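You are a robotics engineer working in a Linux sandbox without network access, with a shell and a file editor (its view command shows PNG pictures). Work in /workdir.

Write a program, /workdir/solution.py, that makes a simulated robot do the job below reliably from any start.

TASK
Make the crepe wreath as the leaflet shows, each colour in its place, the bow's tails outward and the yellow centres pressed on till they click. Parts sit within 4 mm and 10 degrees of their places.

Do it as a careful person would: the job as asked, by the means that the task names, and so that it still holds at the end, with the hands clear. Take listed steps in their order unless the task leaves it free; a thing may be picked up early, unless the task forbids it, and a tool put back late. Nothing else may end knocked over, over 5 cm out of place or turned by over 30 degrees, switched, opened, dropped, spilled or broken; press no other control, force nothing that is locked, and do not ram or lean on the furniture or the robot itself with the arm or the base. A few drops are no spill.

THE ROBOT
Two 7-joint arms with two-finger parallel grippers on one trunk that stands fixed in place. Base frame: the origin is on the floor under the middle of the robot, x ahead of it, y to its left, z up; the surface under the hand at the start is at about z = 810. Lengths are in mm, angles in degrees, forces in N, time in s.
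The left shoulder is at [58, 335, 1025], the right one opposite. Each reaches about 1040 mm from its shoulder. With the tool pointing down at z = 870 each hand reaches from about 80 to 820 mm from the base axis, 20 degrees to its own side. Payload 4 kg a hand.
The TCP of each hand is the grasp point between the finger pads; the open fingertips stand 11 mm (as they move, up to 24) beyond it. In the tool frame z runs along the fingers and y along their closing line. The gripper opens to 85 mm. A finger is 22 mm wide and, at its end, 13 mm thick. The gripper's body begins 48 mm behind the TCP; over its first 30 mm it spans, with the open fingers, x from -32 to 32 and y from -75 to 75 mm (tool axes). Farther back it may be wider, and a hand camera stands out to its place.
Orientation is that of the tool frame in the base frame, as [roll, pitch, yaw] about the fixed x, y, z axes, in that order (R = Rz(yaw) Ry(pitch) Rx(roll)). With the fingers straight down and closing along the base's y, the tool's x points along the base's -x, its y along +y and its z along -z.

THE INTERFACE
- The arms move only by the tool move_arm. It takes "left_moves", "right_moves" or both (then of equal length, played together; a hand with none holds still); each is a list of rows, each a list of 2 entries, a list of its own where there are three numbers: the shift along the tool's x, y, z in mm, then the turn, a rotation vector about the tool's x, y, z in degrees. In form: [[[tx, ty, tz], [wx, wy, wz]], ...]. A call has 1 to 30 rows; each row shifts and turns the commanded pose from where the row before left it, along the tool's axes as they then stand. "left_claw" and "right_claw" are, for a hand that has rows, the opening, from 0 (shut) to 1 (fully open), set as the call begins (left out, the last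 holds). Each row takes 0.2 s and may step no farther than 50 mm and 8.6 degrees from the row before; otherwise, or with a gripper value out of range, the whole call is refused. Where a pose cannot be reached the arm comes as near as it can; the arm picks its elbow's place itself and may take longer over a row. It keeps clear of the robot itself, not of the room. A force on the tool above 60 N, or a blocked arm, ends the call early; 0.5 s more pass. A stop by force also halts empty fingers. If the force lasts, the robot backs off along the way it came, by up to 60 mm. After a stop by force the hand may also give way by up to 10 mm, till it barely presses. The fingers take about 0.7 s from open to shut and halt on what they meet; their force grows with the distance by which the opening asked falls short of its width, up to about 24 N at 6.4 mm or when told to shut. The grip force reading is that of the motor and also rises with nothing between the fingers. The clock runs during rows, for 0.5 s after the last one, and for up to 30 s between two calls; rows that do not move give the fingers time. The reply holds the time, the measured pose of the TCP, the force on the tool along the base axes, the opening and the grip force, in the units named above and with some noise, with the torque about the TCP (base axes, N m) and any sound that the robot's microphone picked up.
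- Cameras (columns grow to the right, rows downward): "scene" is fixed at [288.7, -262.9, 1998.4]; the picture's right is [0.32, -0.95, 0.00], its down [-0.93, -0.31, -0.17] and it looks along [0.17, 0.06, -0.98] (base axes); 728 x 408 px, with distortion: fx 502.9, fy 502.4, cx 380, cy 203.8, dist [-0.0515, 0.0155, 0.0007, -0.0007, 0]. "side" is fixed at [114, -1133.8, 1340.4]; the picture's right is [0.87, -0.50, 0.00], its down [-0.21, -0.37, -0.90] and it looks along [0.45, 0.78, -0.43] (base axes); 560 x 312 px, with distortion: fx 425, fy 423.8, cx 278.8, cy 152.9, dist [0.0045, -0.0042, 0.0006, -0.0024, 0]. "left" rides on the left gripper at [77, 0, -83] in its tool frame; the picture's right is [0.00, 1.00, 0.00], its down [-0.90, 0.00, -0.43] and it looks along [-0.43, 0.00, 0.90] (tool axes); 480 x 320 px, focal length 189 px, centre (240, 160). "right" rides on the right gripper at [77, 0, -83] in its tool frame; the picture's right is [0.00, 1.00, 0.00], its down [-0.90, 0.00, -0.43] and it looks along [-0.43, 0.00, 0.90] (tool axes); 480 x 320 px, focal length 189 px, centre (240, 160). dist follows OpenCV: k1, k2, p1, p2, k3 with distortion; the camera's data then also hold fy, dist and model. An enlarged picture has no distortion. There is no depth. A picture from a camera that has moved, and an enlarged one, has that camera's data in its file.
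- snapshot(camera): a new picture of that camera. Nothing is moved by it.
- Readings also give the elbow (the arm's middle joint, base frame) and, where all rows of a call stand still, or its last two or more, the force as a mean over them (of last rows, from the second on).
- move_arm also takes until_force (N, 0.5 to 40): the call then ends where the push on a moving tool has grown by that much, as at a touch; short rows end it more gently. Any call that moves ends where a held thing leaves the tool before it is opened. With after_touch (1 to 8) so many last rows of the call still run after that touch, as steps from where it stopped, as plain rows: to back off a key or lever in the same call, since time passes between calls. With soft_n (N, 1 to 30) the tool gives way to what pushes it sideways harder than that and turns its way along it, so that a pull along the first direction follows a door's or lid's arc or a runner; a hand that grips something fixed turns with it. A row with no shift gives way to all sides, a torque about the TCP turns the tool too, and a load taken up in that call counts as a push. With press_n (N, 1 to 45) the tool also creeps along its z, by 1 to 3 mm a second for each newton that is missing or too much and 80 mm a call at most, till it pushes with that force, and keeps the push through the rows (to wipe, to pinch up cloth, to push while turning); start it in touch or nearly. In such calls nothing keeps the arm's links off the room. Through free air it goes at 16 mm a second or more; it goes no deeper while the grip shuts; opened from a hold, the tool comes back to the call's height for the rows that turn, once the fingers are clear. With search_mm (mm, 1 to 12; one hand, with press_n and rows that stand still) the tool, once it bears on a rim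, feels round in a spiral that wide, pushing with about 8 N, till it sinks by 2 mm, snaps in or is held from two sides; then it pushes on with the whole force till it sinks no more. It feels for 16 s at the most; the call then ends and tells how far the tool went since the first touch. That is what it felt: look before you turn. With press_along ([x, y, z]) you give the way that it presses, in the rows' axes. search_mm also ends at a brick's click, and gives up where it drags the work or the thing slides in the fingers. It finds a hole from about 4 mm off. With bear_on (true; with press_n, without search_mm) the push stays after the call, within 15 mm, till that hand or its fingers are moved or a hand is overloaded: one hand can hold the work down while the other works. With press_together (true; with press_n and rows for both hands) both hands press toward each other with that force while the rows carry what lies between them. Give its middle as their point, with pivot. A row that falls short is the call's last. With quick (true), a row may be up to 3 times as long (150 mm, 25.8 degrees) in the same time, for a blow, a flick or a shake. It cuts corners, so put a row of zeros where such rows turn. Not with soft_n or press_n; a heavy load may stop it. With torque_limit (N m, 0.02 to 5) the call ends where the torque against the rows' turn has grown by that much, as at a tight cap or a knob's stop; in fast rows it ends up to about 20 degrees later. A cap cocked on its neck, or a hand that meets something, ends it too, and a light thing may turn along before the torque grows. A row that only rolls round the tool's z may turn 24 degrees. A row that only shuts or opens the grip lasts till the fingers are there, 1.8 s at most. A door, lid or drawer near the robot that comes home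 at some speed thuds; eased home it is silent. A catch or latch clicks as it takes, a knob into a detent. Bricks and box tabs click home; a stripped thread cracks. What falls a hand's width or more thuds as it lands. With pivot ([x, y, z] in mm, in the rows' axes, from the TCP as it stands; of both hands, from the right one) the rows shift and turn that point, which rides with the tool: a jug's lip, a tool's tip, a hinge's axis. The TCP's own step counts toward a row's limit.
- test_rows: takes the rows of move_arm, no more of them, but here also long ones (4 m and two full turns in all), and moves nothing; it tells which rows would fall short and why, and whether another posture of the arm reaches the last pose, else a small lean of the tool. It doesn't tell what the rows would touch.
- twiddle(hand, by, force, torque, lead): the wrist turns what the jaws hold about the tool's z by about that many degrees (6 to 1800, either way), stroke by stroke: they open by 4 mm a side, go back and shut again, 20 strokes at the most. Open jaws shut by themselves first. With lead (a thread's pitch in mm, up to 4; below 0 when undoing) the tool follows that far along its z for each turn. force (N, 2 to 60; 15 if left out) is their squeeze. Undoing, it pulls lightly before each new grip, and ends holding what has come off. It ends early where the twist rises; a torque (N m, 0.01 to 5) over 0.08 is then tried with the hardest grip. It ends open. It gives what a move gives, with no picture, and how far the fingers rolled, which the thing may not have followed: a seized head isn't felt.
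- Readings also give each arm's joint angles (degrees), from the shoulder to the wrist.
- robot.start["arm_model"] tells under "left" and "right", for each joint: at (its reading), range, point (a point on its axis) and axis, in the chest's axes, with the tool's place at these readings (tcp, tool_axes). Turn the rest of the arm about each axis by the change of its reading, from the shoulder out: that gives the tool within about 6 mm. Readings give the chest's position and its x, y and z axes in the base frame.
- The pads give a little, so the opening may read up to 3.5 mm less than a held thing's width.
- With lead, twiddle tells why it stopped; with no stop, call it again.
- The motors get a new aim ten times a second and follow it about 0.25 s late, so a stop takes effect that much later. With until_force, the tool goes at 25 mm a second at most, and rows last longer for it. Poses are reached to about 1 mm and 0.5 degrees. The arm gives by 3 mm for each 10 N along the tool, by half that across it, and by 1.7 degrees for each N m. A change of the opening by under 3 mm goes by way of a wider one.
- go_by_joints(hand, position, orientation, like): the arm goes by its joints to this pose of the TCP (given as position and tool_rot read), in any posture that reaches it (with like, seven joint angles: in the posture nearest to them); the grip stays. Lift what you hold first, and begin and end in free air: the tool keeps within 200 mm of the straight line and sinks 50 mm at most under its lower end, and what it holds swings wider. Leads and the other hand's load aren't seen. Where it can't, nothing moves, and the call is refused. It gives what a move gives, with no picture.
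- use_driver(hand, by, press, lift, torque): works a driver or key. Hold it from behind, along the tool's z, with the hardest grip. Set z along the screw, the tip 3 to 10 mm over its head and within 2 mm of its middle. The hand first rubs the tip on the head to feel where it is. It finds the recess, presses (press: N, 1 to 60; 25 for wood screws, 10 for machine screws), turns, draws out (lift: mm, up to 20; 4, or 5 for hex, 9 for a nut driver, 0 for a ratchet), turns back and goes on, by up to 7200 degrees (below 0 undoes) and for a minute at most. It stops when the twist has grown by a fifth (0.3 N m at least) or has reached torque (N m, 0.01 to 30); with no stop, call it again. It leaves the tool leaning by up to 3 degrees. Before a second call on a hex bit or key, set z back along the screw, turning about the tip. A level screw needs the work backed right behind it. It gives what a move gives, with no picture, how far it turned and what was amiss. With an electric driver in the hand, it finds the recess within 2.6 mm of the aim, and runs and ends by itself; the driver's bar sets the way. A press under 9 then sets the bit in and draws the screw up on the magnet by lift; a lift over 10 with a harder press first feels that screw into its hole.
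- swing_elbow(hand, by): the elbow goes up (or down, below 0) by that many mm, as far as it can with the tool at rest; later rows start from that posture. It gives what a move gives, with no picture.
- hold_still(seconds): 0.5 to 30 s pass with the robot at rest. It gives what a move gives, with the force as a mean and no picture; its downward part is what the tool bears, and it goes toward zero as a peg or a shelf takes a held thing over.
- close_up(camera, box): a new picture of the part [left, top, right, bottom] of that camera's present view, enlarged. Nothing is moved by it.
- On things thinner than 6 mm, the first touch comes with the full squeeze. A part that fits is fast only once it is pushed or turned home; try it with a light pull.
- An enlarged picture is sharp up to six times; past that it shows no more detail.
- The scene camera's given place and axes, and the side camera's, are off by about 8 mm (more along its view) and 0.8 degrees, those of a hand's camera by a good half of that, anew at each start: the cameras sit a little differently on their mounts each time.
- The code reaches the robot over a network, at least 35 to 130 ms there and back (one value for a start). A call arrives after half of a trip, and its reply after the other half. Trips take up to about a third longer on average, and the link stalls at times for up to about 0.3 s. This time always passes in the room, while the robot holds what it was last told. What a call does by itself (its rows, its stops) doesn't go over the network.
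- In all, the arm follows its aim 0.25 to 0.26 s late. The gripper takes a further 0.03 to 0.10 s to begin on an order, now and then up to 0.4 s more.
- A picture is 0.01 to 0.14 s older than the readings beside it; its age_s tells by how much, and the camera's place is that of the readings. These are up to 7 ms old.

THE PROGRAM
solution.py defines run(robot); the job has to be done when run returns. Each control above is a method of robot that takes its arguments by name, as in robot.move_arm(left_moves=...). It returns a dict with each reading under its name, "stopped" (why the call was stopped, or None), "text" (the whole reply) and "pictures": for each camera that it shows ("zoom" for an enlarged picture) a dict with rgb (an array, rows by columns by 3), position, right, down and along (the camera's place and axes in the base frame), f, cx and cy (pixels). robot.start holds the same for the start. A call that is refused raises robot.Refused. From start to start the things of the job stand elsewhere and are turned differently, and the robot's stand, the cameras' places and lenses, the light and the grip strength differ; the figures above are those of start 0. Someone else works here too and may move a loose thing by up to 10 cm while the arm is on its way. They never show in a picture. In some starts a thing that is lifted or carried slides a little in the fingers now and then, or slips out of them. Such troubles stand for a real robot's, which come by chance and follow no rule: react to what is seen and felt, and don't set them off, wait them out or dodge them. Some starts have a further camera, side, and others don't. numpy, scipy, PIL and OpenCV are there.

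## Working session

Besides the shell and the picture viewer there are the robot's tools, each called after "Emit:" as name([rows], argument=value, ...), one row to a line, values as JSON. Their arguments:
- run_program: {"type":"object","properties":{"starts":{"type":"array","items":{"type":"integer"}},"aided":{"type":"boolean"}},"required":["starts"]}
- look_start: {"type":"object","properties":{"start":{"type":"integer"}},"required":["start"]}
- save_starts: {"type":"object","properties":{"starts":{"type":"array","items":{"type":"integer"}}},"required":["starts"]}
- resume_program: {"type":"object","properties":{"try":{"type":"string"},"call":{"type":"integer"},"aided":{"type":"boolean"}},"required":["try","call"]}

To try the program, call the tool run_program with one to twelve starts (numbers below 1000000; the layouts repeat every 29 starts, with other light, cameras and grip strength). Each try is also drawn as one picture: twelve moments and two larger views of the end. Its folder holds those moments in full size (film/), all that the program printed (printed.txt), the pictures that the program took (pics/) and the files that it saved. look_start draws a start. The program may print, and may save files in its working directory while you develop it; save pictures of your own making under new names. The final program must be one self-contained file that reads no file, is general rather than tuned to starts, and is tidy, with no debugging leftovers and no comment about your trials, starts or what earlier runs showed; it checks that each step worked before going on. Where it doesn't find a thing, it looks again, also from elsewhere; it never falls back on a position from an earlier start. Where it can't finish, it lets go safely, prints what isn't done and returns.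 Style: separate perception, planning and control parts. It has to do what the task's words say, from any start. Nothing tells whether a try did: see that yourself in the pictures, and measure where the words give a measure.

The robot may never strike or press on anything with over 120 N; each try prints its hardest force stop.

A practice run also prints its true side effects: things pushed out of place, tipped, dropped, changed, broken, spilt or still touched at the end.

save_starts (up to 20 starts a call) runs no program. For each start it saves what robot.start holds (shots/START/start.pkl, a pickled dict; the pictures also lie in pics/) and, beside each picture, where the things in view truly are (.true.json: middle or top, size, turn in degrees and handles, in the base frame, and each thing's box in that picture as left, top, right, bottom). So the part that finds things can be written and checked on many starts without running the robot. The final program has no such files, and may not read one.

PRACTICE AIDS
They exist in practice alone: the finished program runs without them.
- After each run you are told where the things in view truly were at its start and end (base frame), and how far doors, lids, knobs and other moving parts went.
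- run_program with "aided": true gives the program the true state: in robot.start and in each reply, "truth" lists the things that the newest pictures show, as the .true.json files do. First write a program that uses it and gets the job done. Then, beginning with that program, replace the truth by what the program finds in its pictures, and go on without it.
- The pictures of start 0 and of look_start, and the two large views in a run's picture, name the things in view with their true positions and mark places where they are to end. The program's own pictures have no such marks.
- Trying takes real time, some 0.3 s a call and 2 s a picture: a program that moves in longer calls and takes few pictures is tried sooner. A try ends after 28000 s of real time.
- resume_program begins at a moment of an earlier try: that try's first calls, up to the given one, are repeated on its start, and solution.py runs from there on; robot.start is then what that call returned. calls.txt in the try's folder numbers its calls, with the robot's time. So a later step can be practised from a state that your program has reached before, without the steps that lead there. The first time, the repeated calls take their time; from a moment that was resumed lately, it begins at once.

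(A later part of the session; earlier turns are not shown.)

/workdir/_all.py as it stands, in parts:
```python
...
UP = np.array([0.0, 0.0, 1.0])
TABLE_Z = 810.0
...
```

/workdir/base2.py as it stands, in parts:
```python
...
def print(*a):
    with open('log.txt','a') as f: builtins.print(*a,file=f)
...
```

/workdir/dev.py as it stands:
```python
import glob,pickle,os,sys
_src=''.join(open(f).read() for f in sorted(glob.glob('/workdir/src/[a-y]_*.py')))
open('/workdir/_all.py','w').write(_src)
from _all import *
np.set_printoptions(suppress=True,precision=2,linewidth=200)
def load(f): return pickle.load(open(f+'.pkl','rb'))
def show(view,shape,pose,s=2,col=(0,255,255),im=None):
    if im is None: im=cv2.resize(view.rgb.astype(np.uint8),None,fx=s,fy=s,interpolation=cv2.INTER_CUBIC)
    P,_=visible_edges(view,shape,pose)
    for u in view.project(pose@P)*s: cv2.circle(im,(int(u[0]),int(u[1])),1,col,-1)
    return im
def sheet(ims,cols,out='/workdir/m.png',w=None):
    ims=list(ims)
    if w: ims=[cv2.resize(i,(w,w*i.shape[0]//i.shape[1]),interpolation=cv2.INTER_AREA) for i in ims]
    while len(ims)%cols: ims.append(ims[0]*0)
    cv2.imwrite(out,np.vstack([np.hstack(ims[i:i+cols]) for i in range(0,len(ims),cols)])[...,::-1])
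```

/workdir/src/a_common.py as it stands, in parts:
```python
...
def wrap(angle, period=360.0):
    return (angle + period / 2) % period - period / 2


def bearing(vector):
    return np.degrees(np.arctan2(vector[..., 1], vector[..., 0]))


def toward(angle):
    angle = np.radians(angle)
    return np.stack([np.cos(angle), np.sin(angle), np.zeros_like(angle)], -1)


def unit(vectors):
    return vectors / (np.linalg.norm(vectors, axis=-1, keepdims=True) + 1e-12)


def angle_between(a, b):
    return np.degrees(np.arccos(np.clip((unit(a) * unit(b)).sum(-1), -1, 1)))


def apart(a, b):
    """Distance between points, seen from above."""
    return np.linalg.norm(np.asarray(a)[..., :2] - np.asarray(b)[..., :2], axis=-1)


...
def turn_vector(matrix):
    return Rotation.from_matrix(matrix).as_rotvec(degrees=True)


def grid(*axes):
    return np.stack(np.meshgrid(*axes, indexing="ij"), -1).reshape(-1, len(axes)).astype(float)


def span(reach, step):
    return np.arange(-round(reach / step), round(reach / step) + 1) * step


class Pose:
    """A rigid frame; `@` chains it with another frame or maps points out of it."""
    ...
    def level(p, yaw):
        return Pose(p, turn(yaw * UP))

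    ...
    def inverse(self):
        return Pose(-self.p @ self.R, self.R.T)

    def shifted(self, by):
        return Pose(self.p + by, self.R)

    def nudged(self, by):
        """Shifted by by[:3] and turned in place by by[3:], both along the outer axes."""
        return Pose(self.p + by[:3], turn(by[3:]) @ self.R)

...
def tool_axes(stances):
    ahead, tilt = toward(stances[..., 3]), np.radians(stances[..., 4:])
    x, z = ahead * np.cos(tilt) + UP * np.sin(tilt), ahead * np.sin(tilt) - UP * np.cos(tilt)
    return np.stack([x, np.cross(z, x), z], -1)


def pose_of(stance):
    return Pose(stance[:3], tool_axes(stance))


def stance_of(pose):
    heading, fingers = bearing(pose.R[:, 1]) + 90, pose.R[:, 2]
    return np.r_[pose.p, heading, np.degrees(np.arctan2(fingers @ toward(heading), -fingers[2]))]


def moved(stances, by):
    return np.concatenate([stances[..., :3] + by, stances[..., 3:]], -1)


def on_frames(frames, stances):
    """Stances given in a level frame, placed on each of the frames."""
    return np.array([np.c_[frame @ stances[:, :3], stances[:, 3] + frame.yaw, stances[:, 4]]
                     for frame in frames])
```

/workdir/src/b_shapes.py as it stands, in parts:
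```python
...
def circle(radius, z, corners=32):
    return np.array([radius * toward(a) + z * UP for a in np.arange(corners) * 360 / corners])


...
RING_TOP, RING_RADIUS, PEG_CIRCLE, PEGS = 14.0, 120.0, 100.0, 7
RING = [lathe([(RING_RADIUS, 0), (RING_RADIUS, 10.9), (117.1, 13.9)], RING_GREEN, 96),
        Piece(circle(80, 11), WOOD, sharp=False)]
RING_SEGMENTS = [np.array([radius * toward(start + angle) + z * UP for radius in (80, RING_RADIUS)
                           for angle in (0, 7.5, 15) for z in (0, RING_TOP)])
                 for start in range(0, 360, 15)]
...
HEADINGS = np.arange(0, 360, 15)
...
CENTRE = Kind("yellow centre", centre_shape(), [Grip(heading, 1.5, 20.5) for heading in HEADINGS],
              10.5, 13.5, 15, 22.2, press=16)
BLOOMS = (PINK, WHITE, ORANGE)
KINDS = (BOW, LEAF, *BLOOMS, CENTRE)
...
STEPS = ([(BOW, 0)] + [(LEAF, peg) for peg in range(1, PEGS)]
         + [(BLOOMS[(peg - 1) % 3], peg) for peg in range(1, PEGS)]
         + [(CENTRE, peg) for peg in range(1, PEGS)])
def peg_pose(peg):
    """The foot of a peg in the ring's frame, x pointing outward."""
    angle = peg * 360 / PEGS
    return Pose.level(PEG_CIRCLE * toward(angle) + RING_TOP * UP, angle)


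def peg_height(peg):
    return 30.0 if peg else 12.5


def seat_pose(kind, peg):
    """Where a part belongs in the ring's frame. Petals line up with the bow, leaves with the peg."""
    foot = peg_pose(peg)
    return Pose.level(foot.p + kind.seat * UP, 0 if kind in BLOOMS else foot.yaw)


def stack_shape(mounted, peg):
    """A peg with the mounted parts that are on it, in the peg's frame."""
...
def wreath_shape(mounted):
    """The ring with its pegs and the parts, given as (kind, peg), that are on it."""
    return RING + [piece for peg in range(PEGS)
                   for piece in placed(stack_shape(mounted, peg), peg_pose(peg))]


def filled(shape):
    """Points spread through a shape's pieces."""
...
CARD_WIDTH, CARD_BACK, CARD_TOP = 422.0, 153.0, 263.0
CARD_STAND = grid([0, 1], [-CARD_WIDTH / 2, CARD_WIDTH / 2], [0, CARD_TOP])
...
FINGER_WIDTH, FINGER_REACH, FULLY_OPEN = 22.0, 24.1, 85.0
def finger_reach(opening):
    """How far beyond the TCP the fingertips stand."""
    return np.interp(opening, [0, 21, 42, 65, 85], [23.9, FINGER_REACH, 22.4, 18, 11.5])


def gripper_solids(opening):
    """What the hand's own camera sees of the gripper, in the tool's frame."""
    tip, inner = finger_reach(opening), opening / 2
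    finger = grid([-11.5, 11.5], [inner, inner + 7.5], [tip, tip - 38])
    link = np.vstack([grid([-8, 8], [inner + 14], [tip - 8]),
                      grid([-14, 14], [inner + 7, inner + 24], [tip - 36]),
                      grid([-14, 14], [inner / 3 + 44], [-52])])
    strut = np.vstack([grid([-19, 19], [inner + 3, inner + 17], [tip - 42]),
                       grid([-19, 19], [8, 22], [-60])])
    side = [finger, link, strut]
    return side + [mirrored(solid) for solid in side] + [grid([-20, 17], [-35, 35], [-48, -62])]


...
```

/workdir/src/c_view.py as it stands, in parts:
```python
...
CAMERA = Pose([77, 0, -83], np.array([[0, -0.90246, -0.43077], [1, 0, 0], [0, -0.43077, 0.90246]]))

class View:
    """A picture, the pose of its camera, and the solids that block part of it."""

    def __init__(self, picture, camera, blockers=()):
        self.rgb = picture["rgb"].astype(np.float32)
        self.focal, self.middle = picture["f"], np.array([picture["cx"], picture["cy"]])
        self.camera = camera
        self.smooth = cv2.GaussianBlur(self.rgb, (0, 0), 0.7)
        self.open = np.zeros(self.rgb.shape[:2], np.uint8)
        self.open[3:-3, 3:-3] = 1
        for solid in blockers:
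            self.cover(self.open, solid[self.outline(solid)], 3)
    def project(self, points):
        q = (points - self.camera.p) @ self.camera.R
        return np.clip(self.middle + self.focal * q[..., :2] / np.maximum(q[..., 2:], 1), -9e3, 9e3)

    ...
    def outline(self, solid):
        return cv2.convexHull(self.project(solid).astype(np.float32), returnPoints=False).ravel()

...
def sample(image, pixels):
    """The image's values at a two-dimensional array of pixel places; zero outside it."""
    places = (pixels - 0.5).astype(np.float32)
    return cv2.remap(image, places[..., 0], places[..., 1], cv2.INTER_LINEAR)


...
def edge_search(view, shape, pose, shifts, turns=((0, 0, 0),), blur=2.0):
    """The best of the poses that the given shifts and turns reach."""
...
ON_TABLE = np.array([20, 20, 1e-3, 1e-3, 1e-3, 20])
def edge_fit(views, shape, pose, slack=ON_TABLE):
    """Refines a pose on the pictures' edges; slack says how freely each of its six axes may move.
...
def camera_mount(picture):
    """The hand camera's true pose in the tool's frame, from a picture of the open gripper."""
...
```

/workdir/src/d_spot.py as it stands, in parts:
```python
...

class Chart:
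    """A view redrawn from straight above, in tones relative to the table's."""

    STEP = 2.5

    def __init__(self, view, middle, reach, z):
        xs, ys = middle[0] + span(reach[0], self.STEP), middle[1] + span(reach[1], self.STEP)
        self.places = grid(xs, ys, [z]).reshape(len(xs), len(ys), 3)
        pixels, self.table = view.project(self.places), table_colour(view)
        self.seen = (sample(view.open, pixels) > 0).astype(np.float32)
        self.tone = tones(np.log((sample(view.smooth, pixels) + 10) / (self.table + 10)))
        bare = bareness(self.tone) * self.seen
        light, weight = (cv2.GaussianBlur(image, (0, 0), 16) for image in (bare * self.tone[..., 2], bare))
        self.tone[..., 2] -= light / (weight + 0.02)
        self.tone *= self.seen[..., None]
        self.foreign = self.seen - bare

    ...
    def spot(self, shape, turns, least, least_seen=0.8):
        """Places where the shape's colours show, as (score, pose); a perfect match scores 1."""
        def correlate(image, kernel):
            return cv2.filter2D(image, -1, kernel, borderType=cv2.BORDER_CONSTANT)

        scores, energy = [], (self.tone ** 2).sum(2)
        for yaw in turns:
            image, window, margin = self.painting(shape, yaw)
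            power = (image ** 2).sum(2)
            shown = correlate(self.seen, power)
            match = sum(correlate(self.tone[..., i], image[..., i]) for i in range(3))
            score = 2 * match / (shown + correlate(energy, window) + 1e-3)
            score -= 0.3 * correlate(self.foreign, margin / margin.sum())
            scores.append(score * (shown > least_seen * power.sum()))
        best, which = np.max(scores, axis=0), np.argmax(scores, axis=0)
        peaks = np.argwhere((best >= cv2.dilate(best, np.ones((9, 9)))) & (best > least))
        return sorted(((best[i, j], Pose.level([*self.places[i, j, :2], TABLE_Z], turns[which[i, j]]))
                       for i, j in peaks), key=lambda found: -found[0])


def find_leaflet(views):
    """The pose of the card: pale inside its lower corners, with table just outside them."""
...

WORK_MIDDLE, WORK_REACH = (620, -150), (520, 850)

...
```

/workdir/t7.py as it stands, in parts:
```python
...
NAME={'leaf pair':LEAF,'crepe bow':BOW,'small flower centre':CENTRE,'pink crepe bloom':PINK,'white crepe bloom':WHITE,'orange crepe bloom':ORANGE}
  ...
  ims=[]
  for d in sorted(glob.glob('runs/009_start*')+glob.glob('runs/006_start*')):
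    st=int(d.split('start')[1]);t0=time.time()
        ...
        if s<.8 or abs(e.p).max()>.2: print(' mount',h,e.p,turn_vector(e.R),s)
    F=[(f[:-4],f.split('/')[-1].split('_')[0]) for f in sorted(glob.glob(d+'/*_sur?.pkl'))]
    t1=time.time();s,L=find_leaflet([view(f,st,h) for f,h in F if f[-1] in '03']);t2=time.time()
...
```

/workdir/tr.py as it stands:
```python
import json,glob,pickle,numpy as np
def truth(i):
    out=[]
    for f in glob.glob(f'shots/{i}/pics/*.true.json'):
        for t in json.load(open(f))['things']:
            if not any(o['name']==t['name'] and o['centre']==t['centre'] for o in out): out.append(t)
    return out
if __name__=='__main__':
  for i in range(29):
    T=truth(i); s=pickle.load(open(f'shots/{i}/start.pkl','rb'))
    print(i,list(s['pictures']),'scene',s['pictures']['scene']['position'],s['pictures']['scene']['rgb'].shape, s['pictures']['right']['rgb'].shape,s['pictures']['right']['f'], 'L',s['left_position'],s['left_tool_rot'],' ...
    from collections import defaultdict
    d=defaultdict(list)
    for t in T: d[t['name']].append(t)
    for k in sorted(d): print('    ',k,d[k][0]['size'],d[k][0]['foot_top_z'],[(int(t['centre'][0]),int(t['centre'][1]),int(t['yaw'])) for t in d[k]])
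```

View /workdir/m.png

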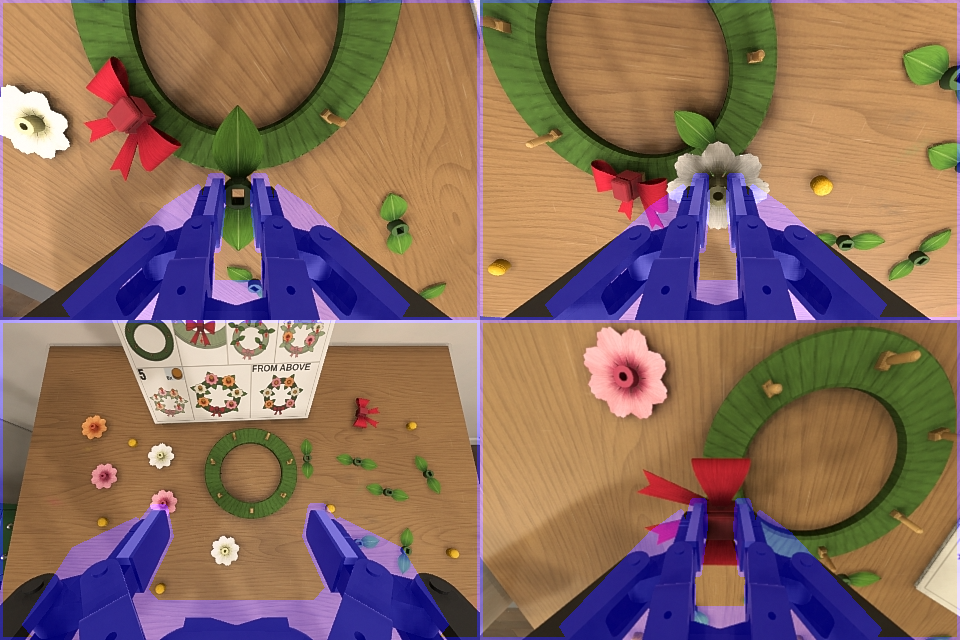

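```bash
cd /workdir; python - <<'E'
s=open('src/b_shapes.py').read()
a=s.index('    link = np.vstack([grid([-8, 8]');b=s.index('    strut =')
s=s[:a]+'''    joint = grid([-14, 14], [inner + 6, inner + 20], [tip - 36])
    link = np.vstack([grid([-7, 7], [inner + 11], [tip - 10]), joint])
    knuckle = np.vstack([joint, grid([-14, 14], [inner / 4 + 50], [-52, -85])])
'''+s[b:]
s=s.replace("side = [finger, link, strut]","side = [finger, link, knuckle, strut]")
open('src/b_shapes.py','w').write(s)

s=open('src/d_spot.py').read()
s=s.replace('''    def __init__(self, view, middle, reach, z):
        xs, ys = middle[0] + span(reach[0], self.STEP), middle[1] + span(reach[1], self.STEP)
        self.places = grid(xs, ys, [z]).reshape(len(xs), len(ys), 3)
''','''    def __init__(self, view, middle, reach, height):
        xs, ys = middle[0] + span(reach, self.STEP), middle[1] + span(reach, self.STEP)
        xs = xs[(xs > WORK_DEPTH[0]) & (xs < WORK_DEPTH[1])]
        self.places = grid(xs, ys, [TABLE_Z + height]).reshape(len(xs), len(ys), 3)
''')
s=s.replace("class Chart:","WORK_DEPTH = 120, 1160\n\n\nclass Chart:")
s=s.replace("score -= 0.3 * correlate","score -= 0.4 * correlate")
s=s[:s.index('WORK_MIDDLE, WORK_REACH')].rstrip()+'\n\n\n'
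open('src/d_spot.py','w').write(s)
E
cat > src/e_scene.py <<'E'
# ---- Parts and wreath ----------------------------------------------------------------

@dataclass(eq=False)
class Part:
    kind: Kind
    pose: Pose
    score: float = 1.0
    moves: int = 0      # how often it has been set down on its way


def find_parts(views, sight):
    """The parts that lie flat on the table within sight of the views' cameras, clearest first."""
    seen, parts = [], []
    for view in views:
        chart = Chart(view, view.camera.p, sight, 6)
        seen += [Part(kind, pose, score) for kind in KINDS
                 for score, pose in chart.spot(kind.shape, kind.turns, 0.6)]
    for part in sorted(seen, key=lambda part: -part.score):
        if not any(overlap(part, other) for other in parts):
            parts.append(part)
    return parts


def overlap(part, other):
    return apart(part.pose.p, other.pose.p) < 0.3 * (part.kind.radius + other.kind.radius) + 10


def yaw_turns(reach, step):
    return grid([0], [0], span(reach, step))


def fit_lying(view, kind, pose, shift, yaw):
    """The exact pose of a part that lies flat within the given shift and yaw of a pose."""
    turns = yaw_turns(yaw if kind is not CENTRE else 0, 4)
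    pose = edge_search(view, kind.shape, pose, grid(span(shift, 1), span(shift, 1), [0]), turns)
    slack = ON_TABLE * [1, 1, 1, 1, 1, 1e-4 if kind is CENTRE else 1]
    pose, (share,) = edge_fit([view], kind.shape, pose, slack)
    return pose, share


def fit_held(view, kind, pose):
    """The pose of a part between the fingers, from a view in the tool's frame."""
    slack = np.array([2, 0.2, 2, 0.1, 0.1 if kind is CENTRE else 3, 0.01 if kind is CENTRE else 2])
    fitted, (share,) = edge_fit([view], kind.shape, pose, slack)
    if share < 0.8:
        turns = grid([0], span(0 if kind is CENTRE else 24, 4), [0])
        start = edge_search(view, kind.shape, pose, grid(span(8, 1), [0], span(8, 1)), turns)
        again, (share_again,) = edge_fit([view], kind.shape, start, slack)
        if share_again > share + 0.05:
            return again, share_again
    return fitted, share


def spot_wreath(views, mounted):
    """The wreath's rough pose, by its colours, as (score, pose)."""
    shape, turns = (wreath_shape(mounted), np.arange(0, 360, 9)) if mounted else (RING, [0])
    found = [(0.0, None)]
    for view in views:
        found += Chart(view, view.camera.p, 620, 20 if mounted else 12).spot(shape, turns, 0.4, 0.55)
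    return max(found, key=lambda item: item[0])


def fit_wreath(view, mounted, pose):
    """The wreath's exact pose, from a view of all of it and its rough pose."""
    shape, shifts = wreath_shape(mounted), grid(span(12, 1.5), span(12, 1.5), [0])
    if mounted:
        pose = edge_search(view, shape, pose, shifts, yaw_turns(9, 1.5))
    else:
        pose = edge_fit([view], RING, edge_search(view, RING, pose, shifts))[0]
        pose = edge_search(view, shape[len(RING):], pose, np.zeros((1, 3)), yaw_turns(180, 1.2), 1.2)
    pose, (share,) = edge_fit([view], shape, pose)
    return pose, share


def fit_peg(view, mounted, pose, peg):
    """The wreath's pose, made exact at one peg; with the shares of its edges and of the peg's."""
    shape = wreath_shape(mounted)
    pose = edge_search(view, shape, pose, grid(span(5, 1), span(5, 1), [0]))
    pose, (share,) = edge_fit([view], shape, pose, ON_TABLE * [1, 1, 1, 1, 1, 0.05])
    foot = pose @ peg_pose(peg)
    exact, (peg_share,) = edge_fit([view], stack_shape(mounted, peg), foot, ON_TABLE / 10)
    return pose.shifted(exact.p - foot.p), share, peg_share


@dataclass
class Scene:
    """What is known of the table: the leaflet, the ring, and the parts on and off it."""
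    leaflet: Pose = None
    ring: Pose = None
    mounted: list = field(default_factory=list)
    loose: list = field(default_factory=list)
    outline: np.ndarray = None      # places where things have stood, and so the table is

    def card_solids(self):
        return [self.leaflet @ CARD_STAND]

    def wreath_solids(self):
        pieces = [piece.points for piece in wreath_shape(self.mounted)[len(RING):]]
        return [self.ring @ points for points in RING_SEGMENTS + pieces]

    def seat(self, kind, peg):
        return self.ring @ seat_pose(kind, peg)

    def at_hand(self, kind):
        """The clearest loose parts of a kind, no more of them than the wreath still takes."""
        needed = sum(step[0] is kind for step in STEPS if step not in self.mounted)
        parts = [part for part in self.loose if part.kind is kind]
        return sorted(parts, key=lambda part: -part.score)[:needed]

    def sure_parts(self):
        return [part for kind in KINDS for part in self.at_hand(kind)]

    def notice(self, view, sight):
        """Brings the loose parts up to date with a view; returns those that it shows."""
        found = find_parts([view], sight)
        for known in list(self.loose):
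            matches = [part for part in found if overlap(part, known)]
            rim = view.project(known.pose @ circle(known.kind.radius, 6))
            plain = (apart(known.pose.p, view.camera.p) < sight / 2 and sample(view.open, rim[None]).all())
            if matches and (plain or matches[0].score > known.score - 0.15):
                matches[0].moves = known.moves
            elif matches:
                found.remove(matches[0])
                continue
            if matches or plain:
                self.loose.remove(known)
        self.loose += found
        return found


E
cat > src/f_plan.py <<'E'
# ======================================================================================
# Planning
# ======================================================================================

UPPER_ARM, FOREARM, WRIST_TO_TCP = 420.8, 314.4, 309.5
TILTS = (0, 8, 16, 24, 32, 40, 48, 55)
CRUISE = 64.0       # how high over the table the fingertips and their load travel
TOO_COSTLY = 30.0   # costs have no unit; a plan that costs more is not carried out
ROW_SHIFT, ROW_TURN = 40.0, 8.0


def barrier(value, soft, hard):
    """Nothing up to the soft limit, 2 at the hard one, and steep beyond it."""
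    excess = np.maximum((value - soft) / (hard - soft), 0)
    return 2 * excess ** 2 + 60 * np.maximum(excess - 1, 0)


def wrist_of(stances):
    return stances[..., :3] - WRIST_TO_TCP * tool_axes(stances)[..., 2]


def elbow_of(shoulder, wrist):
    """Where the elbow stands when it is as high as it can be."""
    stretch = np.linalg.norm(wrist - shoulder, axis=-1, keepdims=True)
    line = (wrist - shoulder) / stretch
    along = np.minimum((stretch ** 2 + UPPER_ARM ** 2 - FOREARM ** 2) / (2 * stretch), UPPER_ARM)
    return shoulder + along * line + np.sqrt(UPPER_ARM ** 2 - along ** 2) * unit(UP - line * line[..., 2:])


def strain(shoulder, stances):
    """The cost of nearing the ends of the arm's reach and joints, or a straight wrist."""
    axes, wrist = tool_axes(stances), wrist_of(stances)
    line, forearm = wrist - shoulder, wrist - elbow_of(shoulder, wrist)
    stretch, fingers = np.linalg.norm(line, axis=-1), axes[..., 2]
    twist = abs(bearing(np.einsum("...i,...ij->...j", forearm, axes)))
    least_bend = angle_between(line, fingers) - angle_between(line, forearm)
    return (barrier(stretch, 698, 718) + barrier(stretch, 335, 295) + barrier(twist, 130, 165)
            + barrier(angle_between(forearm, fingers), 98, 110) + barrier(least_bend, 26, 12))


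def hand_spheres(opening):
    """The hand as rows of (x, y, z, radius, the gap it should keep), in the tool's frame."""
    tip, inner = finger_reach(opening), opening / 2
    side = [(x, inner + 4, tip - back, 5, 5) for x in (-6, 6) for back in (5, 18)]
    side += [(0, inner + 13, tip - 36, 14, 8), (0, inner * 0.6 + 24, -42, 19, 10), (0, 56, -68, 19, 14)]
    middle = [(0, 0, -85, 38, 14), (0, 0, -125, 42, 14), (0, 0, -175, 48, 20), (0, 0, -240, 55, 25),
              (0, 0, -310, 62, 25), (82, 0, -93, 30, 16), (50, 0, -115, 25, 14)]
    return np.vstack([side, np.array(side) * [1, -1, 1, 1, 1], middle])


class Obstacles:
    """The things on the table as a cloud of points; those below the floor do not count."""

    def __init__(self, scene, without=None, floor=TABLE_Z):
        rise, across = np.linspace(0, 1, 36), span(CARD_WIDTH / 2, 8)
        face = grid(rise, across)
        ends = grid(rise, rise[::2], across[[0, -1]])
        card = np.vstack([np.c_[face[:, 0] * CARD_BACK, face[:, 1], face[:, 0] * CARD_TOP],
                          np.c_[ends[:, 0] * CARD_BACK, ends[:, 2], ends[:, 0] * ends[:, 1] * CARD_TOP]])
        wreath = [circle(radius, RING_TOP, 120) for radius in (80, 93, 107, RING_RADIUS)]
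        wreath.append(filled(wreath_shape(scene.mounted)[len(RING):]))
        points = np.vstack([scene.leaflet @ card, scene.ring @ np.vstack(wreath)]
                           + [part.pose @ filled(part.kind.shape)
                              for part in scene.sure_parts() if part is not without])
        self.tree = cKDTree(np.unique(np.round(points[points[:, 2] > floor] / 2) * 2, axis=0))

    def crowding(self, stances, spheres):
        centres = stances[:, None, :3] + np.einsum("nij,sj->nsi", tool_axes(stances), spheres[:, :3])
        gaps = self.tree.query(centres, distance_upper_bound=100)[0].clip(max=100) - spheres[:, 3]
        return barrier(gaps / spheres[:, 4], 1, 0).max(1)


def effort(shoulder, stances, obstacles, spheres):
    cost = strain(shoulder, stances)
    possible = cost < TOO_COSTLY
    cost[possible] += obstacles.crowding(stances[possible], spheres)
    return cost


def station_cost(shoulder, stances, obstacles, rise):
    """The cost of working at the stances, and of coming and going by the rise above them."""
    spheres = hand_spheres(31)
    swing = wrap(stances[..., 3] - bearing(wrist_of(stances) - shoulder))
    return (np.maximum(effort(shoulder, stances, obstacles, spheres),
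                       effort(shoulder, moved(stances, rise * UP), obstacles, spheres))
            + (stances[..., 4] / 25) ** 2 + (swing / 130) ** 2)


def best_of(costs):
    return np.unravel_index(costs.argmin(), costs.shape)


def grasps_of(kind):
    """Every way to hold a part: its grips, and the hand's stances for them in the part's frame."""
    grips, stances = [], []
    for grip in kind.grips:
        for tilt in TILTS:
            low_end = np.interp(tilt, [0, 15, 50], [0, 7, 9.5])
            stance = np.array([0, 0, 0, grip.heading, tilt], float)
            height = grip.tip_height + (FINGER_WIDTH / 2 - low_end) * np.sin(np.radians(tilt))
            grips.append(grip)
            stances.append(moved(stance, height * UP - pose_of(stance) @ [-low_end, 0, FINGER_REACH]))
    return grips, np.array(stances)


def plan_seats(scene, shoulder, kind, peg, grasps):
    """For each turn that the part may sit in and each grasp: cost, seating stance, viewing stance."""
    seat = scene.seat(kind, peg)
    frames = [Pose.level(seat.p, seat.yaw + yaw) for yaw in range(0, 360, kind.symmetry)]
    stances, rise = on_frames(frames, grasps), TABLE_Z + CRUISE - seat.p[2]
    obstacles = Obstacles(scene, floor=seat.p[2] + min(grip.tip_height for grip in kind.grips))
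    lookouts = np.array([moved(stances, rise * UP + 66 * toward(stances[..., 3] + aside))
                         for aside in (138, -138)])
    looking = effort(shoulder, lookouts, obstacles, hand_spheres(31))
    lookouts = np.where((looking[0] < looking[1])[..., None], lookouts[0], lookouts[1])
    return station_cost(shoulder, stances, obstacles, rise) + looking.min(0) / 2, stances, lookouts


def free_spots(scene, part):
    """Places on the table with room for the part, well clear of the finished wreath."""
    spots = grid(np.arange(*WORK_DEPTH, 25), span(1000, 25), [TABLE_Z])
    edges = ConvexHull(scene.outline[:, :2]).equations
    room = Obstacles(scene, without=part).tree.query(spots)[0] - part.kind.radius
    return spots[((spots[:, :2] @ edges[:, :2].T + edges[:, 2]).max(1) < 0) & (room > 28)
                 & (apart(spots, scene.ring.p) > 180 + part.kind.radius)]


def plan_spots(scene, shoulder, part, grasps, onward):
    """For some free spots and turns and each grasp: the cost and the stance of setting a part down.

    onward is the shoulder of the arm that is to take it from there.
    """
    spots = free_spots(scene, part)
    worth = (barrier(apart(spots, onward), 600, 740) + barrier(apart(spots, onward), 400, 280)
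             + barrier(apart(spots, shoulder), 660, 1000) + apart(spots, part.pose.p) / 500)
    chosen = []
    for index in np.argsort(worth):
        if len(chosen) < 14 and all(apart(spots[index], spots[other]) > 45 for other in chosen):
            chosen.append(index)
    frames = [Pose.level(spots[index], yaw) for index in chosen for yaw in HEADINGS]
    stances = on_frames(frames, grasps)
    cost = station_cost(shoulder, stances, Obstacles(scene, without=part), CRUISE)
    return cost + np.repeat(worth[chosen], len(HEADINGS))[:, None], stances


@dataclass
class Pick:
    cost: float
    side: str
    part: Part
    grip: Grip
    stance: np.ndarray
    onward: str = None      # the arm that takes over after the part is set down; None to mount it


def plan_pick(scene, shoulders, sides, parts, peg):
    """The best way to take one of the parts: to its peg at once, or else to a better place."""
    kind = parts[0].kind
    grips, grasps = grasps_of(kind)
    shallow = np.array([grip.tip_height / 8 for grip in grips])
    taking = {(side, part): shallow + station_cost(shoulders[side], on_frames([part.pose], grasps)[0],
                                                   obstacles, CRUISE)
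              for part in parts for obstacles in [Obstacles(scene, without=part)] for side in sides}

    def option(side, part, costs, onward=None):
        best = costs.argmin()
        return Pick(costs[best], side, part, grips[best], on_frames([part.pose], grasps)[0, best], onward)

    def by_way_of_table(side, part, onward):
        costs = taking[side, part].copy()
        good = np.argsort(costs)[:20]
        costs[good] += plan_spots(scene, shoulders[side], part, grasps[good], shoulders[onward])[0].min(0)
        costs[np.setdiff1d(np.arange(len(costs)), good)] = np.inf
        return option(side, part, costs, onward)

    side, part = min(taking, key=lambda key: taking[key].min())
    if peg is None:
        onward = min(shoulders, key=lambda side: apart(shoulders[side], scene.ring.p))
    else:
        seating = {side: plan_seats(scene, shoulders[side], kind, peg, grasps)[0].min(0)
                   for side in shoulders}
        onward = min(seating, key=lambda side: seating[side].min())
        direct = min((option(*key, taking[key] + seating[key[0]]) for key in taking),
                     key=lambda pick: pick.cost)
        ideal = taking[side, part].min() + seating[onward].min()
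        if direct.cost < min(ideal + 2.5 + 4 * part.moves, TOO_COSTLY):
            return direct
    return min((by_way_of_table(side, part, onward) for side in sides), key=lambda pick: pick.cost)


def in_the_way(scene, kind, peg):
    """The loose parts that a part would cover, or hem in, once it is on its peg."""
    cover = cKDTree((scene.seat(kind, peg) @ filled(kind.shape))[:, :2])
    return [part for part in scene.sure_parts()
            if cover.query((part.pose @ filled(part.kind.shape))[:, :2])[0].min() < 6
            or cover.query(part.pose.p[:2])[0] < 22]


def plan_vantage(scene, shoulder, point, distance, side):
    """A stance from which the camera sees a point from that far, to one side of the fingers."""
    stances = grid([0], [0], [0], HEADINGS, [20, 32, 44])
    sight = CAMERA @ (distance * unit(np.array([0.3 * side, -0.27, 1])))
    stances = moved(stances, point - tool_axes(stances) @ sight)
    cost = (station_cost(shoulder, stances, Obstacles(scene), 0)
            + barrier(stances[:, 2] - TABLE_Z, 150, 110) - (stances[:, 4] / 25) ** 2)
    return cost.min(), stances[cost.argmin()]


def sweep(shoulder, start, goal):
    """Stances a row apart: the wrist goes straight, and the hand never winds past the shoulder."""
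    ends = np.array([start, goal], float)
    wrists = wrist_of(ends)
    outward = bearing(wrists - shoulder)
    ends[:, 3] = outward + wrap(ends[:, 3] - outward)

    def stances(rows):
        shares = np.linspace(0, 1, rows + 1)[:, None]
        path = ends[0] + shares * (ends[1] - ends[0])
        return moved(path, (wrists[0] + shares * (wrists[1] - wrists[0]) - wrist_of(path)) * [1, 1, 0])

    steps = np.diff(stances(16), axis=0) * 16
    rows = max(np.linalg.norm(steps[:, :3], axis=1).max() / ROW_SHIFT, np.hypot(*steps[0, 3:]) / ROW_TURN)
    return stances(int(rows) + 1)[1:]


def plan_route(shoulder, start, goal, obstacles, spheres):
    """The cost and the stances of a way to the goal: direct, or by the best of some detours."""
    def route(*stops):
        path = np.vstack([sweep(shoulder, a, b) for a, b in zip(stops, stops[1:])])
        cost = effort(shoulder, path, obstacles, spheres) if obstacles else strain(shoulder, path)
        return cost.max() + 0.02 * len(path), path, cost[-1]

    cost, path, at_goal = route(start, goal)
    if cost > at_goal + 2 + 0.02 * len(path):
        random = np.random.default_rng(0)
        stops = path[random.integers(len(path), size=400)]
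        offsets = random.normal(size=(400, 5)) * [90, 90, 30, 30, 10] * random.uniform(0.2, 1.3, (400, 1))
        offsets[:, 2] = abs(offsets[:, 2]) + abs(offsets[:, 4])
        stops += offsets
        stops[:, 4] = stops[:, 4].clip(0, TILTS[-1])
        cost, path, _ = min([route(start, goal)] + [route(start, stop, goal) for stop in stops],
                            key=lambda found: found[0])
    return cost, path


E
cat > src/g_hand.py <<'E'
# ======================================================================================
# Control
# ======================================================================================

STILL = [[0, 0, 0], [0, 0, 0]]


class Setback(Exception):
    """A step went wrong, but may be tried again after a fresh look."""


@dataclass
class Load:
    part: Part
    grip: Grip
    pose: Pose      # of the part, in the tool's frame


class Hand:
    """One arm with its gripper and camera."""

    def __init__(self, robot, side):
        self.robot, self.side, self.sign = robot, side, 1 if side == "left" else -1
        self.shoulder = np.array(robot.start["chest position"]) + [58, 335 * self.sign, 0]
        self.park = np.array([290, 500 * self.sign, TABLE_Z + 330, 15 * self.sign, 0])
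        self.read(robot.start)
        self.aim = self.pose        # the commanded pose, which the rows start from
        self.mount = CAMERA
        self.load = None

    # ---- Readings and pictures

    def read(self, reply):
        def own(name):
            return np.array(reply[f"{self.side}_{name}"], float)

        self.pose = Pose(own("position"), Rotation.from_euler("xyz", own("tool_rot"), degrees=True).as_matrix())
        self.opening, self.force = float(own("grip_width")), own("contact_force")
        self.elbow, self.joints = own("elbow"), own("joint angles")

    @property
    def stance(self):
        return stance_of(self.pose)

    @property
    def holding(self):
        return self.load is not None and abs(self.opening - self.load.grip.width) < 3.5

    def snapshot(self):
        return self.robot.snapshot(camera=self.side)["pictures"][self.side]

    def close_up(self, points):
        """An enlarged picture of the part of the camera's view that takes in the points."""
        seen = (self.pose @ self.mount).inverse() @ points
        pixels = PICTURE_SIZE / 2 + FOCAL_LENGTH * seen[:, :2] / np.maximum(seen[:, 2:], 20)
        low, high = pixels.min(0).clip(0, PICTURE_SIZE), pixels.max(0).clip(0, PICTURE_SIZE)
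        half = PICTURE_SIZE / 2 * np.clip(((high - low) / PICTURE_SIZE).max(), 0.2, 1)
        middle = np.clip((low + high) / 2, half, PICTURE_SIZE - half)
        return self.enlarged([int(edge) for edge in np.r_[middle - half, middle + half]])

    def enlarged(self, box):
        return self.robot.close_up(camera=self.side, box=box)["pictures"]["zoom"]

    def view(self, picture, blockers=()):
        """A picture just taken, in the base frame, with the gripper and its load masked."""
        solids = gripper_solids(self.opening)
        if self.load:
            solids += [self.load.pose @ piece.points for piece in self.load.part.kind.shape]
        return View(picture, self.pose @ self.mount, [self.pose @ solid for solid in solids] + list(blockers))

    def inner_view(self, picture):
        """A picture just taken, in the tool's frame."""
        return View(picture, self.mount, gripper_solids(self.opening))

    # ---- Moves

    def send(self, rows, opening=None, **options):
        if opening is not None:
            options[f"{self.side}_claw"] = min(opening / FULLY_OPEN, 1.0)
        for first in range(0, len(rows), 30):
            try:
                reply = self.robot.move_arm(**{f"{self.side}_moves": rows[first:first + 30]}, **options)
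            except self.robot.Refused as refusal:
                self.aim = self.pose
                raise Setback(f"a move was refused: {refusal}") from refusal
            self.read(reply)
            if reply["stopped"]:
                self.aim = self.pose
                break
        return reply

    def wait(self, rows=2, opening=None):
        self.send([STILL] * rows, opening)

    def rows_through(self, poses):
        rows = []
        for pose in poses:
            step, self.aim = self.aim.inverse() @ pose, pose
            rows.append([step.p.tolist(), turn_vector(step.R).tolist()])
        return rows

    def miss(self):
        return np.r_[self.pose.p - self.aim.p, turn_vector(self.pose.R @ self.aim.R.T)]

    def follow(self, path, opening=None):
        """Moves through free air along stances that are a row apart."""
        reply = self.send(self.rows_through(map(pose_of, path)) + [STILL] * 2, opening)
        if reply["stopped"]:
            raise Setback(f"the {self.side} arm was stopped on its way")
        for _ in range(4):
            before = self.pose
            if np.linalg.norm(self.miss()) < 4:
                break
            self.wait(3)
            if np.linalg.norm(self.pose.p - before.p) < 0.5:
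                break
        miss = self.miss()
        if np.linalg.norm(miss[:3]) > 4 or np.linalg.norm(miss[3:]) > 1.5:
            self.aim = self.pose
        else:
            self.aim = self.aim.nudged(miss * [0.6, 0.6, 0.6, 0.25, 0.25, 0.25])
        if np.linalg.norm(miss[:3]) > 14 or np.linalg.norm(miss[3:]) > 4:
            raise Setback(f"the {self.side} arm fell short")

    def go(self, stance, opening=None):
        self.follow(sweep(self.shoulder, stance_of(self.aim), stance), opening)

    def rise_to(self, height):
        """Goes straight up till the fingertips are that high over the table."""
        tips = self.pose @ grid([-FINGER_WIDTH / 2, FINGER_WIDTH / 2], [0], [FINGER_REACH])
        lowest = min(tips[:, 2].min(), (self.pose @ self.load.pose).p[2] if self.load else np.inf)
        if lowest < TABLE_Z + height - 5:
            self.go(moved(stance_of(self.aim), (TABLE_Z + height - lowest) * UP))

    def shift(self, by, rest=2):
        self.send(self.rows_through([self.aim.shifted(by)]) + [STILL] * rest)

    def feel_down(self, stance, opening=None):
        """Goes down to a stance, slowly at the end, and stops at a touch. Returns the height left."""
        start, goal = self.aim, pose_of(stance)
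        length, by = np.linalg.norm(goal.p - start.p), turn_vector(goal.R @ start.R.T)
        left = np.r_[np.arange(length - 5, 8, -5), 8, 6, 4, 2, 0]
        poses = [start.nudged(np.r_[goal.p - start.p, by] * (1 - rest / length)) for rest in left[left < length]]
        self.send(self.rows_through(poses), opening, until_force=3.5)
        return self.pose.p[2] - goal.p[2]

    def centre_load(self, point):
        """Brings the load's axis over a point, in steps small enough not to upset the arm."""
        for _ in range(8):
            miss = (point - self.pose @ self.load.pose.p) * [1, 1, 0]
            size = np.linalg.norm(miss)
            if size < 0.4:
                return
            self.shift(miss * (1 if size < 0.9 else 0.7 if size < 3 else min(1, 20 / size)))

    def press_down(self, force, depth, search=None):
        """Creeps straight down by up to that depth, till it pushes with that force."""
        options = {"search_mm": search} if search else {}
        reply = self.send([STILL] * int(depth / 3.2 + 4), press_n=force,
                          press_along=(-UP @ self.pose.R).tolist(), **options)
        self.aim = self.pose
        return reply["text"]

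    def ease_off(self):
        """Takes back the push that is left after a press."""
        for _ in range(3):
            if self.force[2] < 3:
                return
            self.shift(0.27 * (self.force[2] - 1) * UP, rest=1)
            self.aim = self.pose

    def grip(self):
        self.wait(4, 0)

    def release(self):
        opening = self.load.grip.opening
        for _ in range(3):
            self.wait(3, opening)
            if self.opening > opening - 3:
                break
        self.load = None

    def raise_elbow(self):
        sag = elbow_of(self.shoulder, wrist_of(self.stance))[2] - self.elbow[2]
        if sag > 25:
            try:
                self.read(self.robot.swing_elbow(hand=self.side, by=float(sag)))
                self.aim = Pose(self.pose.p, self.aim.R)
            except self.robot.Refused:
                pass

    def unwind(self):
        """Goes by its joints to the parking stance, in the usual posture."""
        goal = pose_of(self.park)
        try:
            self.read(self.robot.go_by_joints(
                hand=self.side, position=goal.p.tolist(), like=[-35 * self.sign, 0, 0, 95, 0, 85, 20 * self.sign],
                orientation=Rotation.from_matrix(goal.R).as_euler("xyz", degrees=True).tolist()))
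            self.aim = self.pose
        except self.robot.Refused:
            pass


E
cat > src/h_job.py <<'E'
# ======================================================================================
# The job
# ======================================================================================

# Stances from which the left hand looks over the table; the right hand takes their mirror images.
SURVEY = np.array([(440, 120, 1190, 0, 35), (470, 120, 1190, 0, 56), (350, 150, 1190, 0, 15),
                   (460, 540, 1190, 15, 32)], float)
GRIPPER_BOX = [110, 150, 370, 320]
TRIES = 7


class Job:
    def __init__(self, robot):
        self.hands = {side: Hand(robot, side) for side in ("left", "right")}
        self.shoulders = {side: hand.shoulder for side, hand in self.hands.items()}
        self.scene = Scene()
        self.surveys = 0
        self.calibrated = {side: 0.0 for side in self.hands}

    # ---- Getting about

    def travel(self, hand, goal, opening=None):
        """Takes a hand to a stance over the table, with the other one out of the way."""
        for other in self.hands.values():
            if other is not hand and apart(other.pose.p, other.park) > 40:
                self.cross(other, other.park)
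        self.cross(hand, goal, opening)

    def cross(self, hand, goal, opening=None):
        hand.rise_to(CRUISE)
        spheres = hand_spheres(opening or hand.opening)
        if hand.load:
            rim = hand.load.pose @ circle(hand.load.part.kind.radius - 6, 6, 10)
            spheres = np.vstack([spheres, np.c_[rim, np.full((len(rim), 2), 6)]])
        obstacles = Obstacles(self.scene) if self.scene.ring else None
        cost, path = plan_route(hand.shoulder, stance_of(hand.aim), goal, obstacles, spheres)
        if cost > 2 * TOO_COSTLY:
            raise Setback(f"no clear way for the {hand.side} hand")
        hand.follow(path, opening)
        if hand.load and not hand.holding:
            raise Setback(f"the {hand.load.part.kind.name} slipped")

    # ---- Looking

    def survey(self):
        """Looks over the whole table with both hands, each time from other places."""
        aside = self.surveys and 70 * toward(137.5 * self.surveys + 60) * [0.6, 1, 0]
        self.surveys += 1
        shots = []
        for hand in self.hands.values():
            for stance in moved(SURVEY, aside) * [1, hand.sign, 1, hand.sign, 1]:
                self.travel(hand, stance, FULLY_OPEN)
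                shots.append((hand, hand.pose, hand.snapshot()))
                if self.calibrated[hand.side] < 0.9:
                    mount, share = camera_mount(hand.enlarged(GRIPPER_BOX))
                    if share > self.calibrated[hand.side]:
                        hand.mount, self.calibrated[hand.side] = mount, share

        def views(blockers):
            return [View(picture, pose @ hand.mount,
                         [pose @ solid for solid in gripper_solids(FULLY_OPEN)] + blockers)
                    for hand, pose, picture in shots]

        scene = self.scene
        score, scene.leaflet = find_leaflet([view for number, view in enumerate(views([]))
                                             if number % len(SURVEY) < 2])
        ring = spot_wreath(views(scene.card_solids()), scene.mounted)[1]
        if score < 0.5 or ring is None:
            raise Setback("the ring and the leaflet were not both seen")
        scene.ring = ring
        self.find_wreath(min(self.hands.values(), key=lambda hand: apart(hand.shoulder, ring.p)))
        scene.loose = find_parts(views(scene.card_solids() + scene.wreath_solids()), 620)
        places = [scene.ring @ circle(RING_RADIUS, 0)] + [part.pose.p for part in scene.sure_parts()]
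        scene.outline = np.vstack(places + ([] if scene.outline is None else [scene.outline]))

    def look_from_above(self, hand, point, attempt):
        distance = 340 + 50 * (attempt // 2)
        plans = [plan_vantage(self.scene, hand.shoulder, point, distance, side) for side in (1, -1)]
        cost, stance = sorted(plans, key=lambda plan: plan[0])[attempt % 2]
        if cost < TOO_COSTLY:
            self.travel(hand, stance)
        return hand.snapshot()

    def notice(self, hand, picture, sight):
        return self.scene.notice(hand.view(picture, self.scene.card_solids() + self.scene.wreath_solids()), sight)

    def find_wreath(self, hand):
        """Finds the wreath afresh, and with it the parts around it."""
        scene = self.scene
        for attempt in range(6):
            picture = self.look_from_above(hand, scene.ring.p, attempt)
            rough = spot_wreath([hand.view(picture, scene.card_solids())], scene.mounted)[1]
            if rough is None:
                continue
            view = hand.view(hand.close_up(rough @ circle(165, 20)), scene.card_solids())
            scene.ring, share = fit_wreath(view, scene.mounted, rough)
            if share > 0.55 and sample(view.open, view.project(rough @ circle(100, 20))[None]).mean() > 0.85:
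                self.notice(hand, picture, 420)
                return
        raise Setback("the wreath was not found")

    def search_near(self, hand, point, kind):
        """Looks for a part around a place where it was last."""
        for attempt in range(2):
            found = self.notice(hand, self.look_from_above(hand, point, attempt), 420)
            if any(part.kind is kind and apart(part.pose.p, point) < 130 for part in found):
                return

    # ---- Taking and setting down

    def pick(self, parts, peg):
        """Takes one of the parts. Returns the hand, and the arm that is to take over, if any."""
        scene = self.scene
        plan = plan_pick(scene, self.shoulders, self.hands, parts, peg)
        if plan.cost > TOO_COSTLY:
            plan.part.score -= 0.1
            raise Setback(f"no way to take the {plan.part.kind.name}")
        hand = self.hands[plan.side]
        self.travel(hand, moved(plan.stance, (CRUISE + 6) * UP), FULLY_OPEN)
        hand.raise_elbow()
        part = self.examine(hand, plan.part)
        plan = plan_pick(scene, self.shoulders, [hand.side], [part], peg)
        if plan.cost > TOO_COSTLY:
            raise Setback(f"no way to take the {part.kind.name}")
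        self.travel(hand, moved(plan.stance, CRUISE * UP), plan.grip.opening)
        self.take(hand, part, plan.grip, plan.stance)
        return hand, plan.onward

    def examine(self, hand, expected):
        """The part under the hand, as it lies now."""
        scene, kind, picture = self.scene, expected.kind, hand.snapshot()
        found = [part for part in self.notice(hand, picture, 240) if overlap(part, expected)]
        part = found[0] if found else expected
        if part.kind is kind:
            view = hand.view(picture, scene.card_solids())
            pose, share = fit_lying(view, kind, part.pose, 5, 24 if kind in BLOOMS else 12)
            if share > (0.5 if found else 0.75):
                part.pose, part.score = pose, 1.0
                scene.loose = [other for other in scene.loose if other is not part] + [part]
                return part
            scene.loose = [other for other in scene.loose if other is not part]
        self.search_near(hand, expected.pose.p, kind)
        raise Setback(f"the {kind.name} is not where it was")

    def take(self, hand, part, grip, stance):
        kind = part.kind
        if hand.feel_down(stance, grip.opening) > kind.height - grip.tip_height - 3.5:
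            raise Setback(f"the fingers met something above the {kind.name}")
        hand.grip()
        if abs(hand.opening - grip.width) > 2.5:
            raise Setback(f"the fingers missed the {kind.name}")
        view = hand.view(hand.close_up(part.pose @ circle(max(0.75 * kind.radius, 20), 6)))
        off_middle = (hand.pose.inverse() @ part.pose.p)[1]
        pose, share = fit_lying(view, kind, part.pose.shifted(-off_middle * hand.pose.R[:, 1]), 3, 8)
        if share < 0.5:
            raise Setback(f"the {kind.name} was not seen between the fingers")
        self.scene.loose = [other for other in self.scene.loose if other is not part]
        hand.load = Load(part, grip, hand.pose.inverse() @ pose)
        hand.rise_to(CRUISE)

    def set_down(self, hand, onward):
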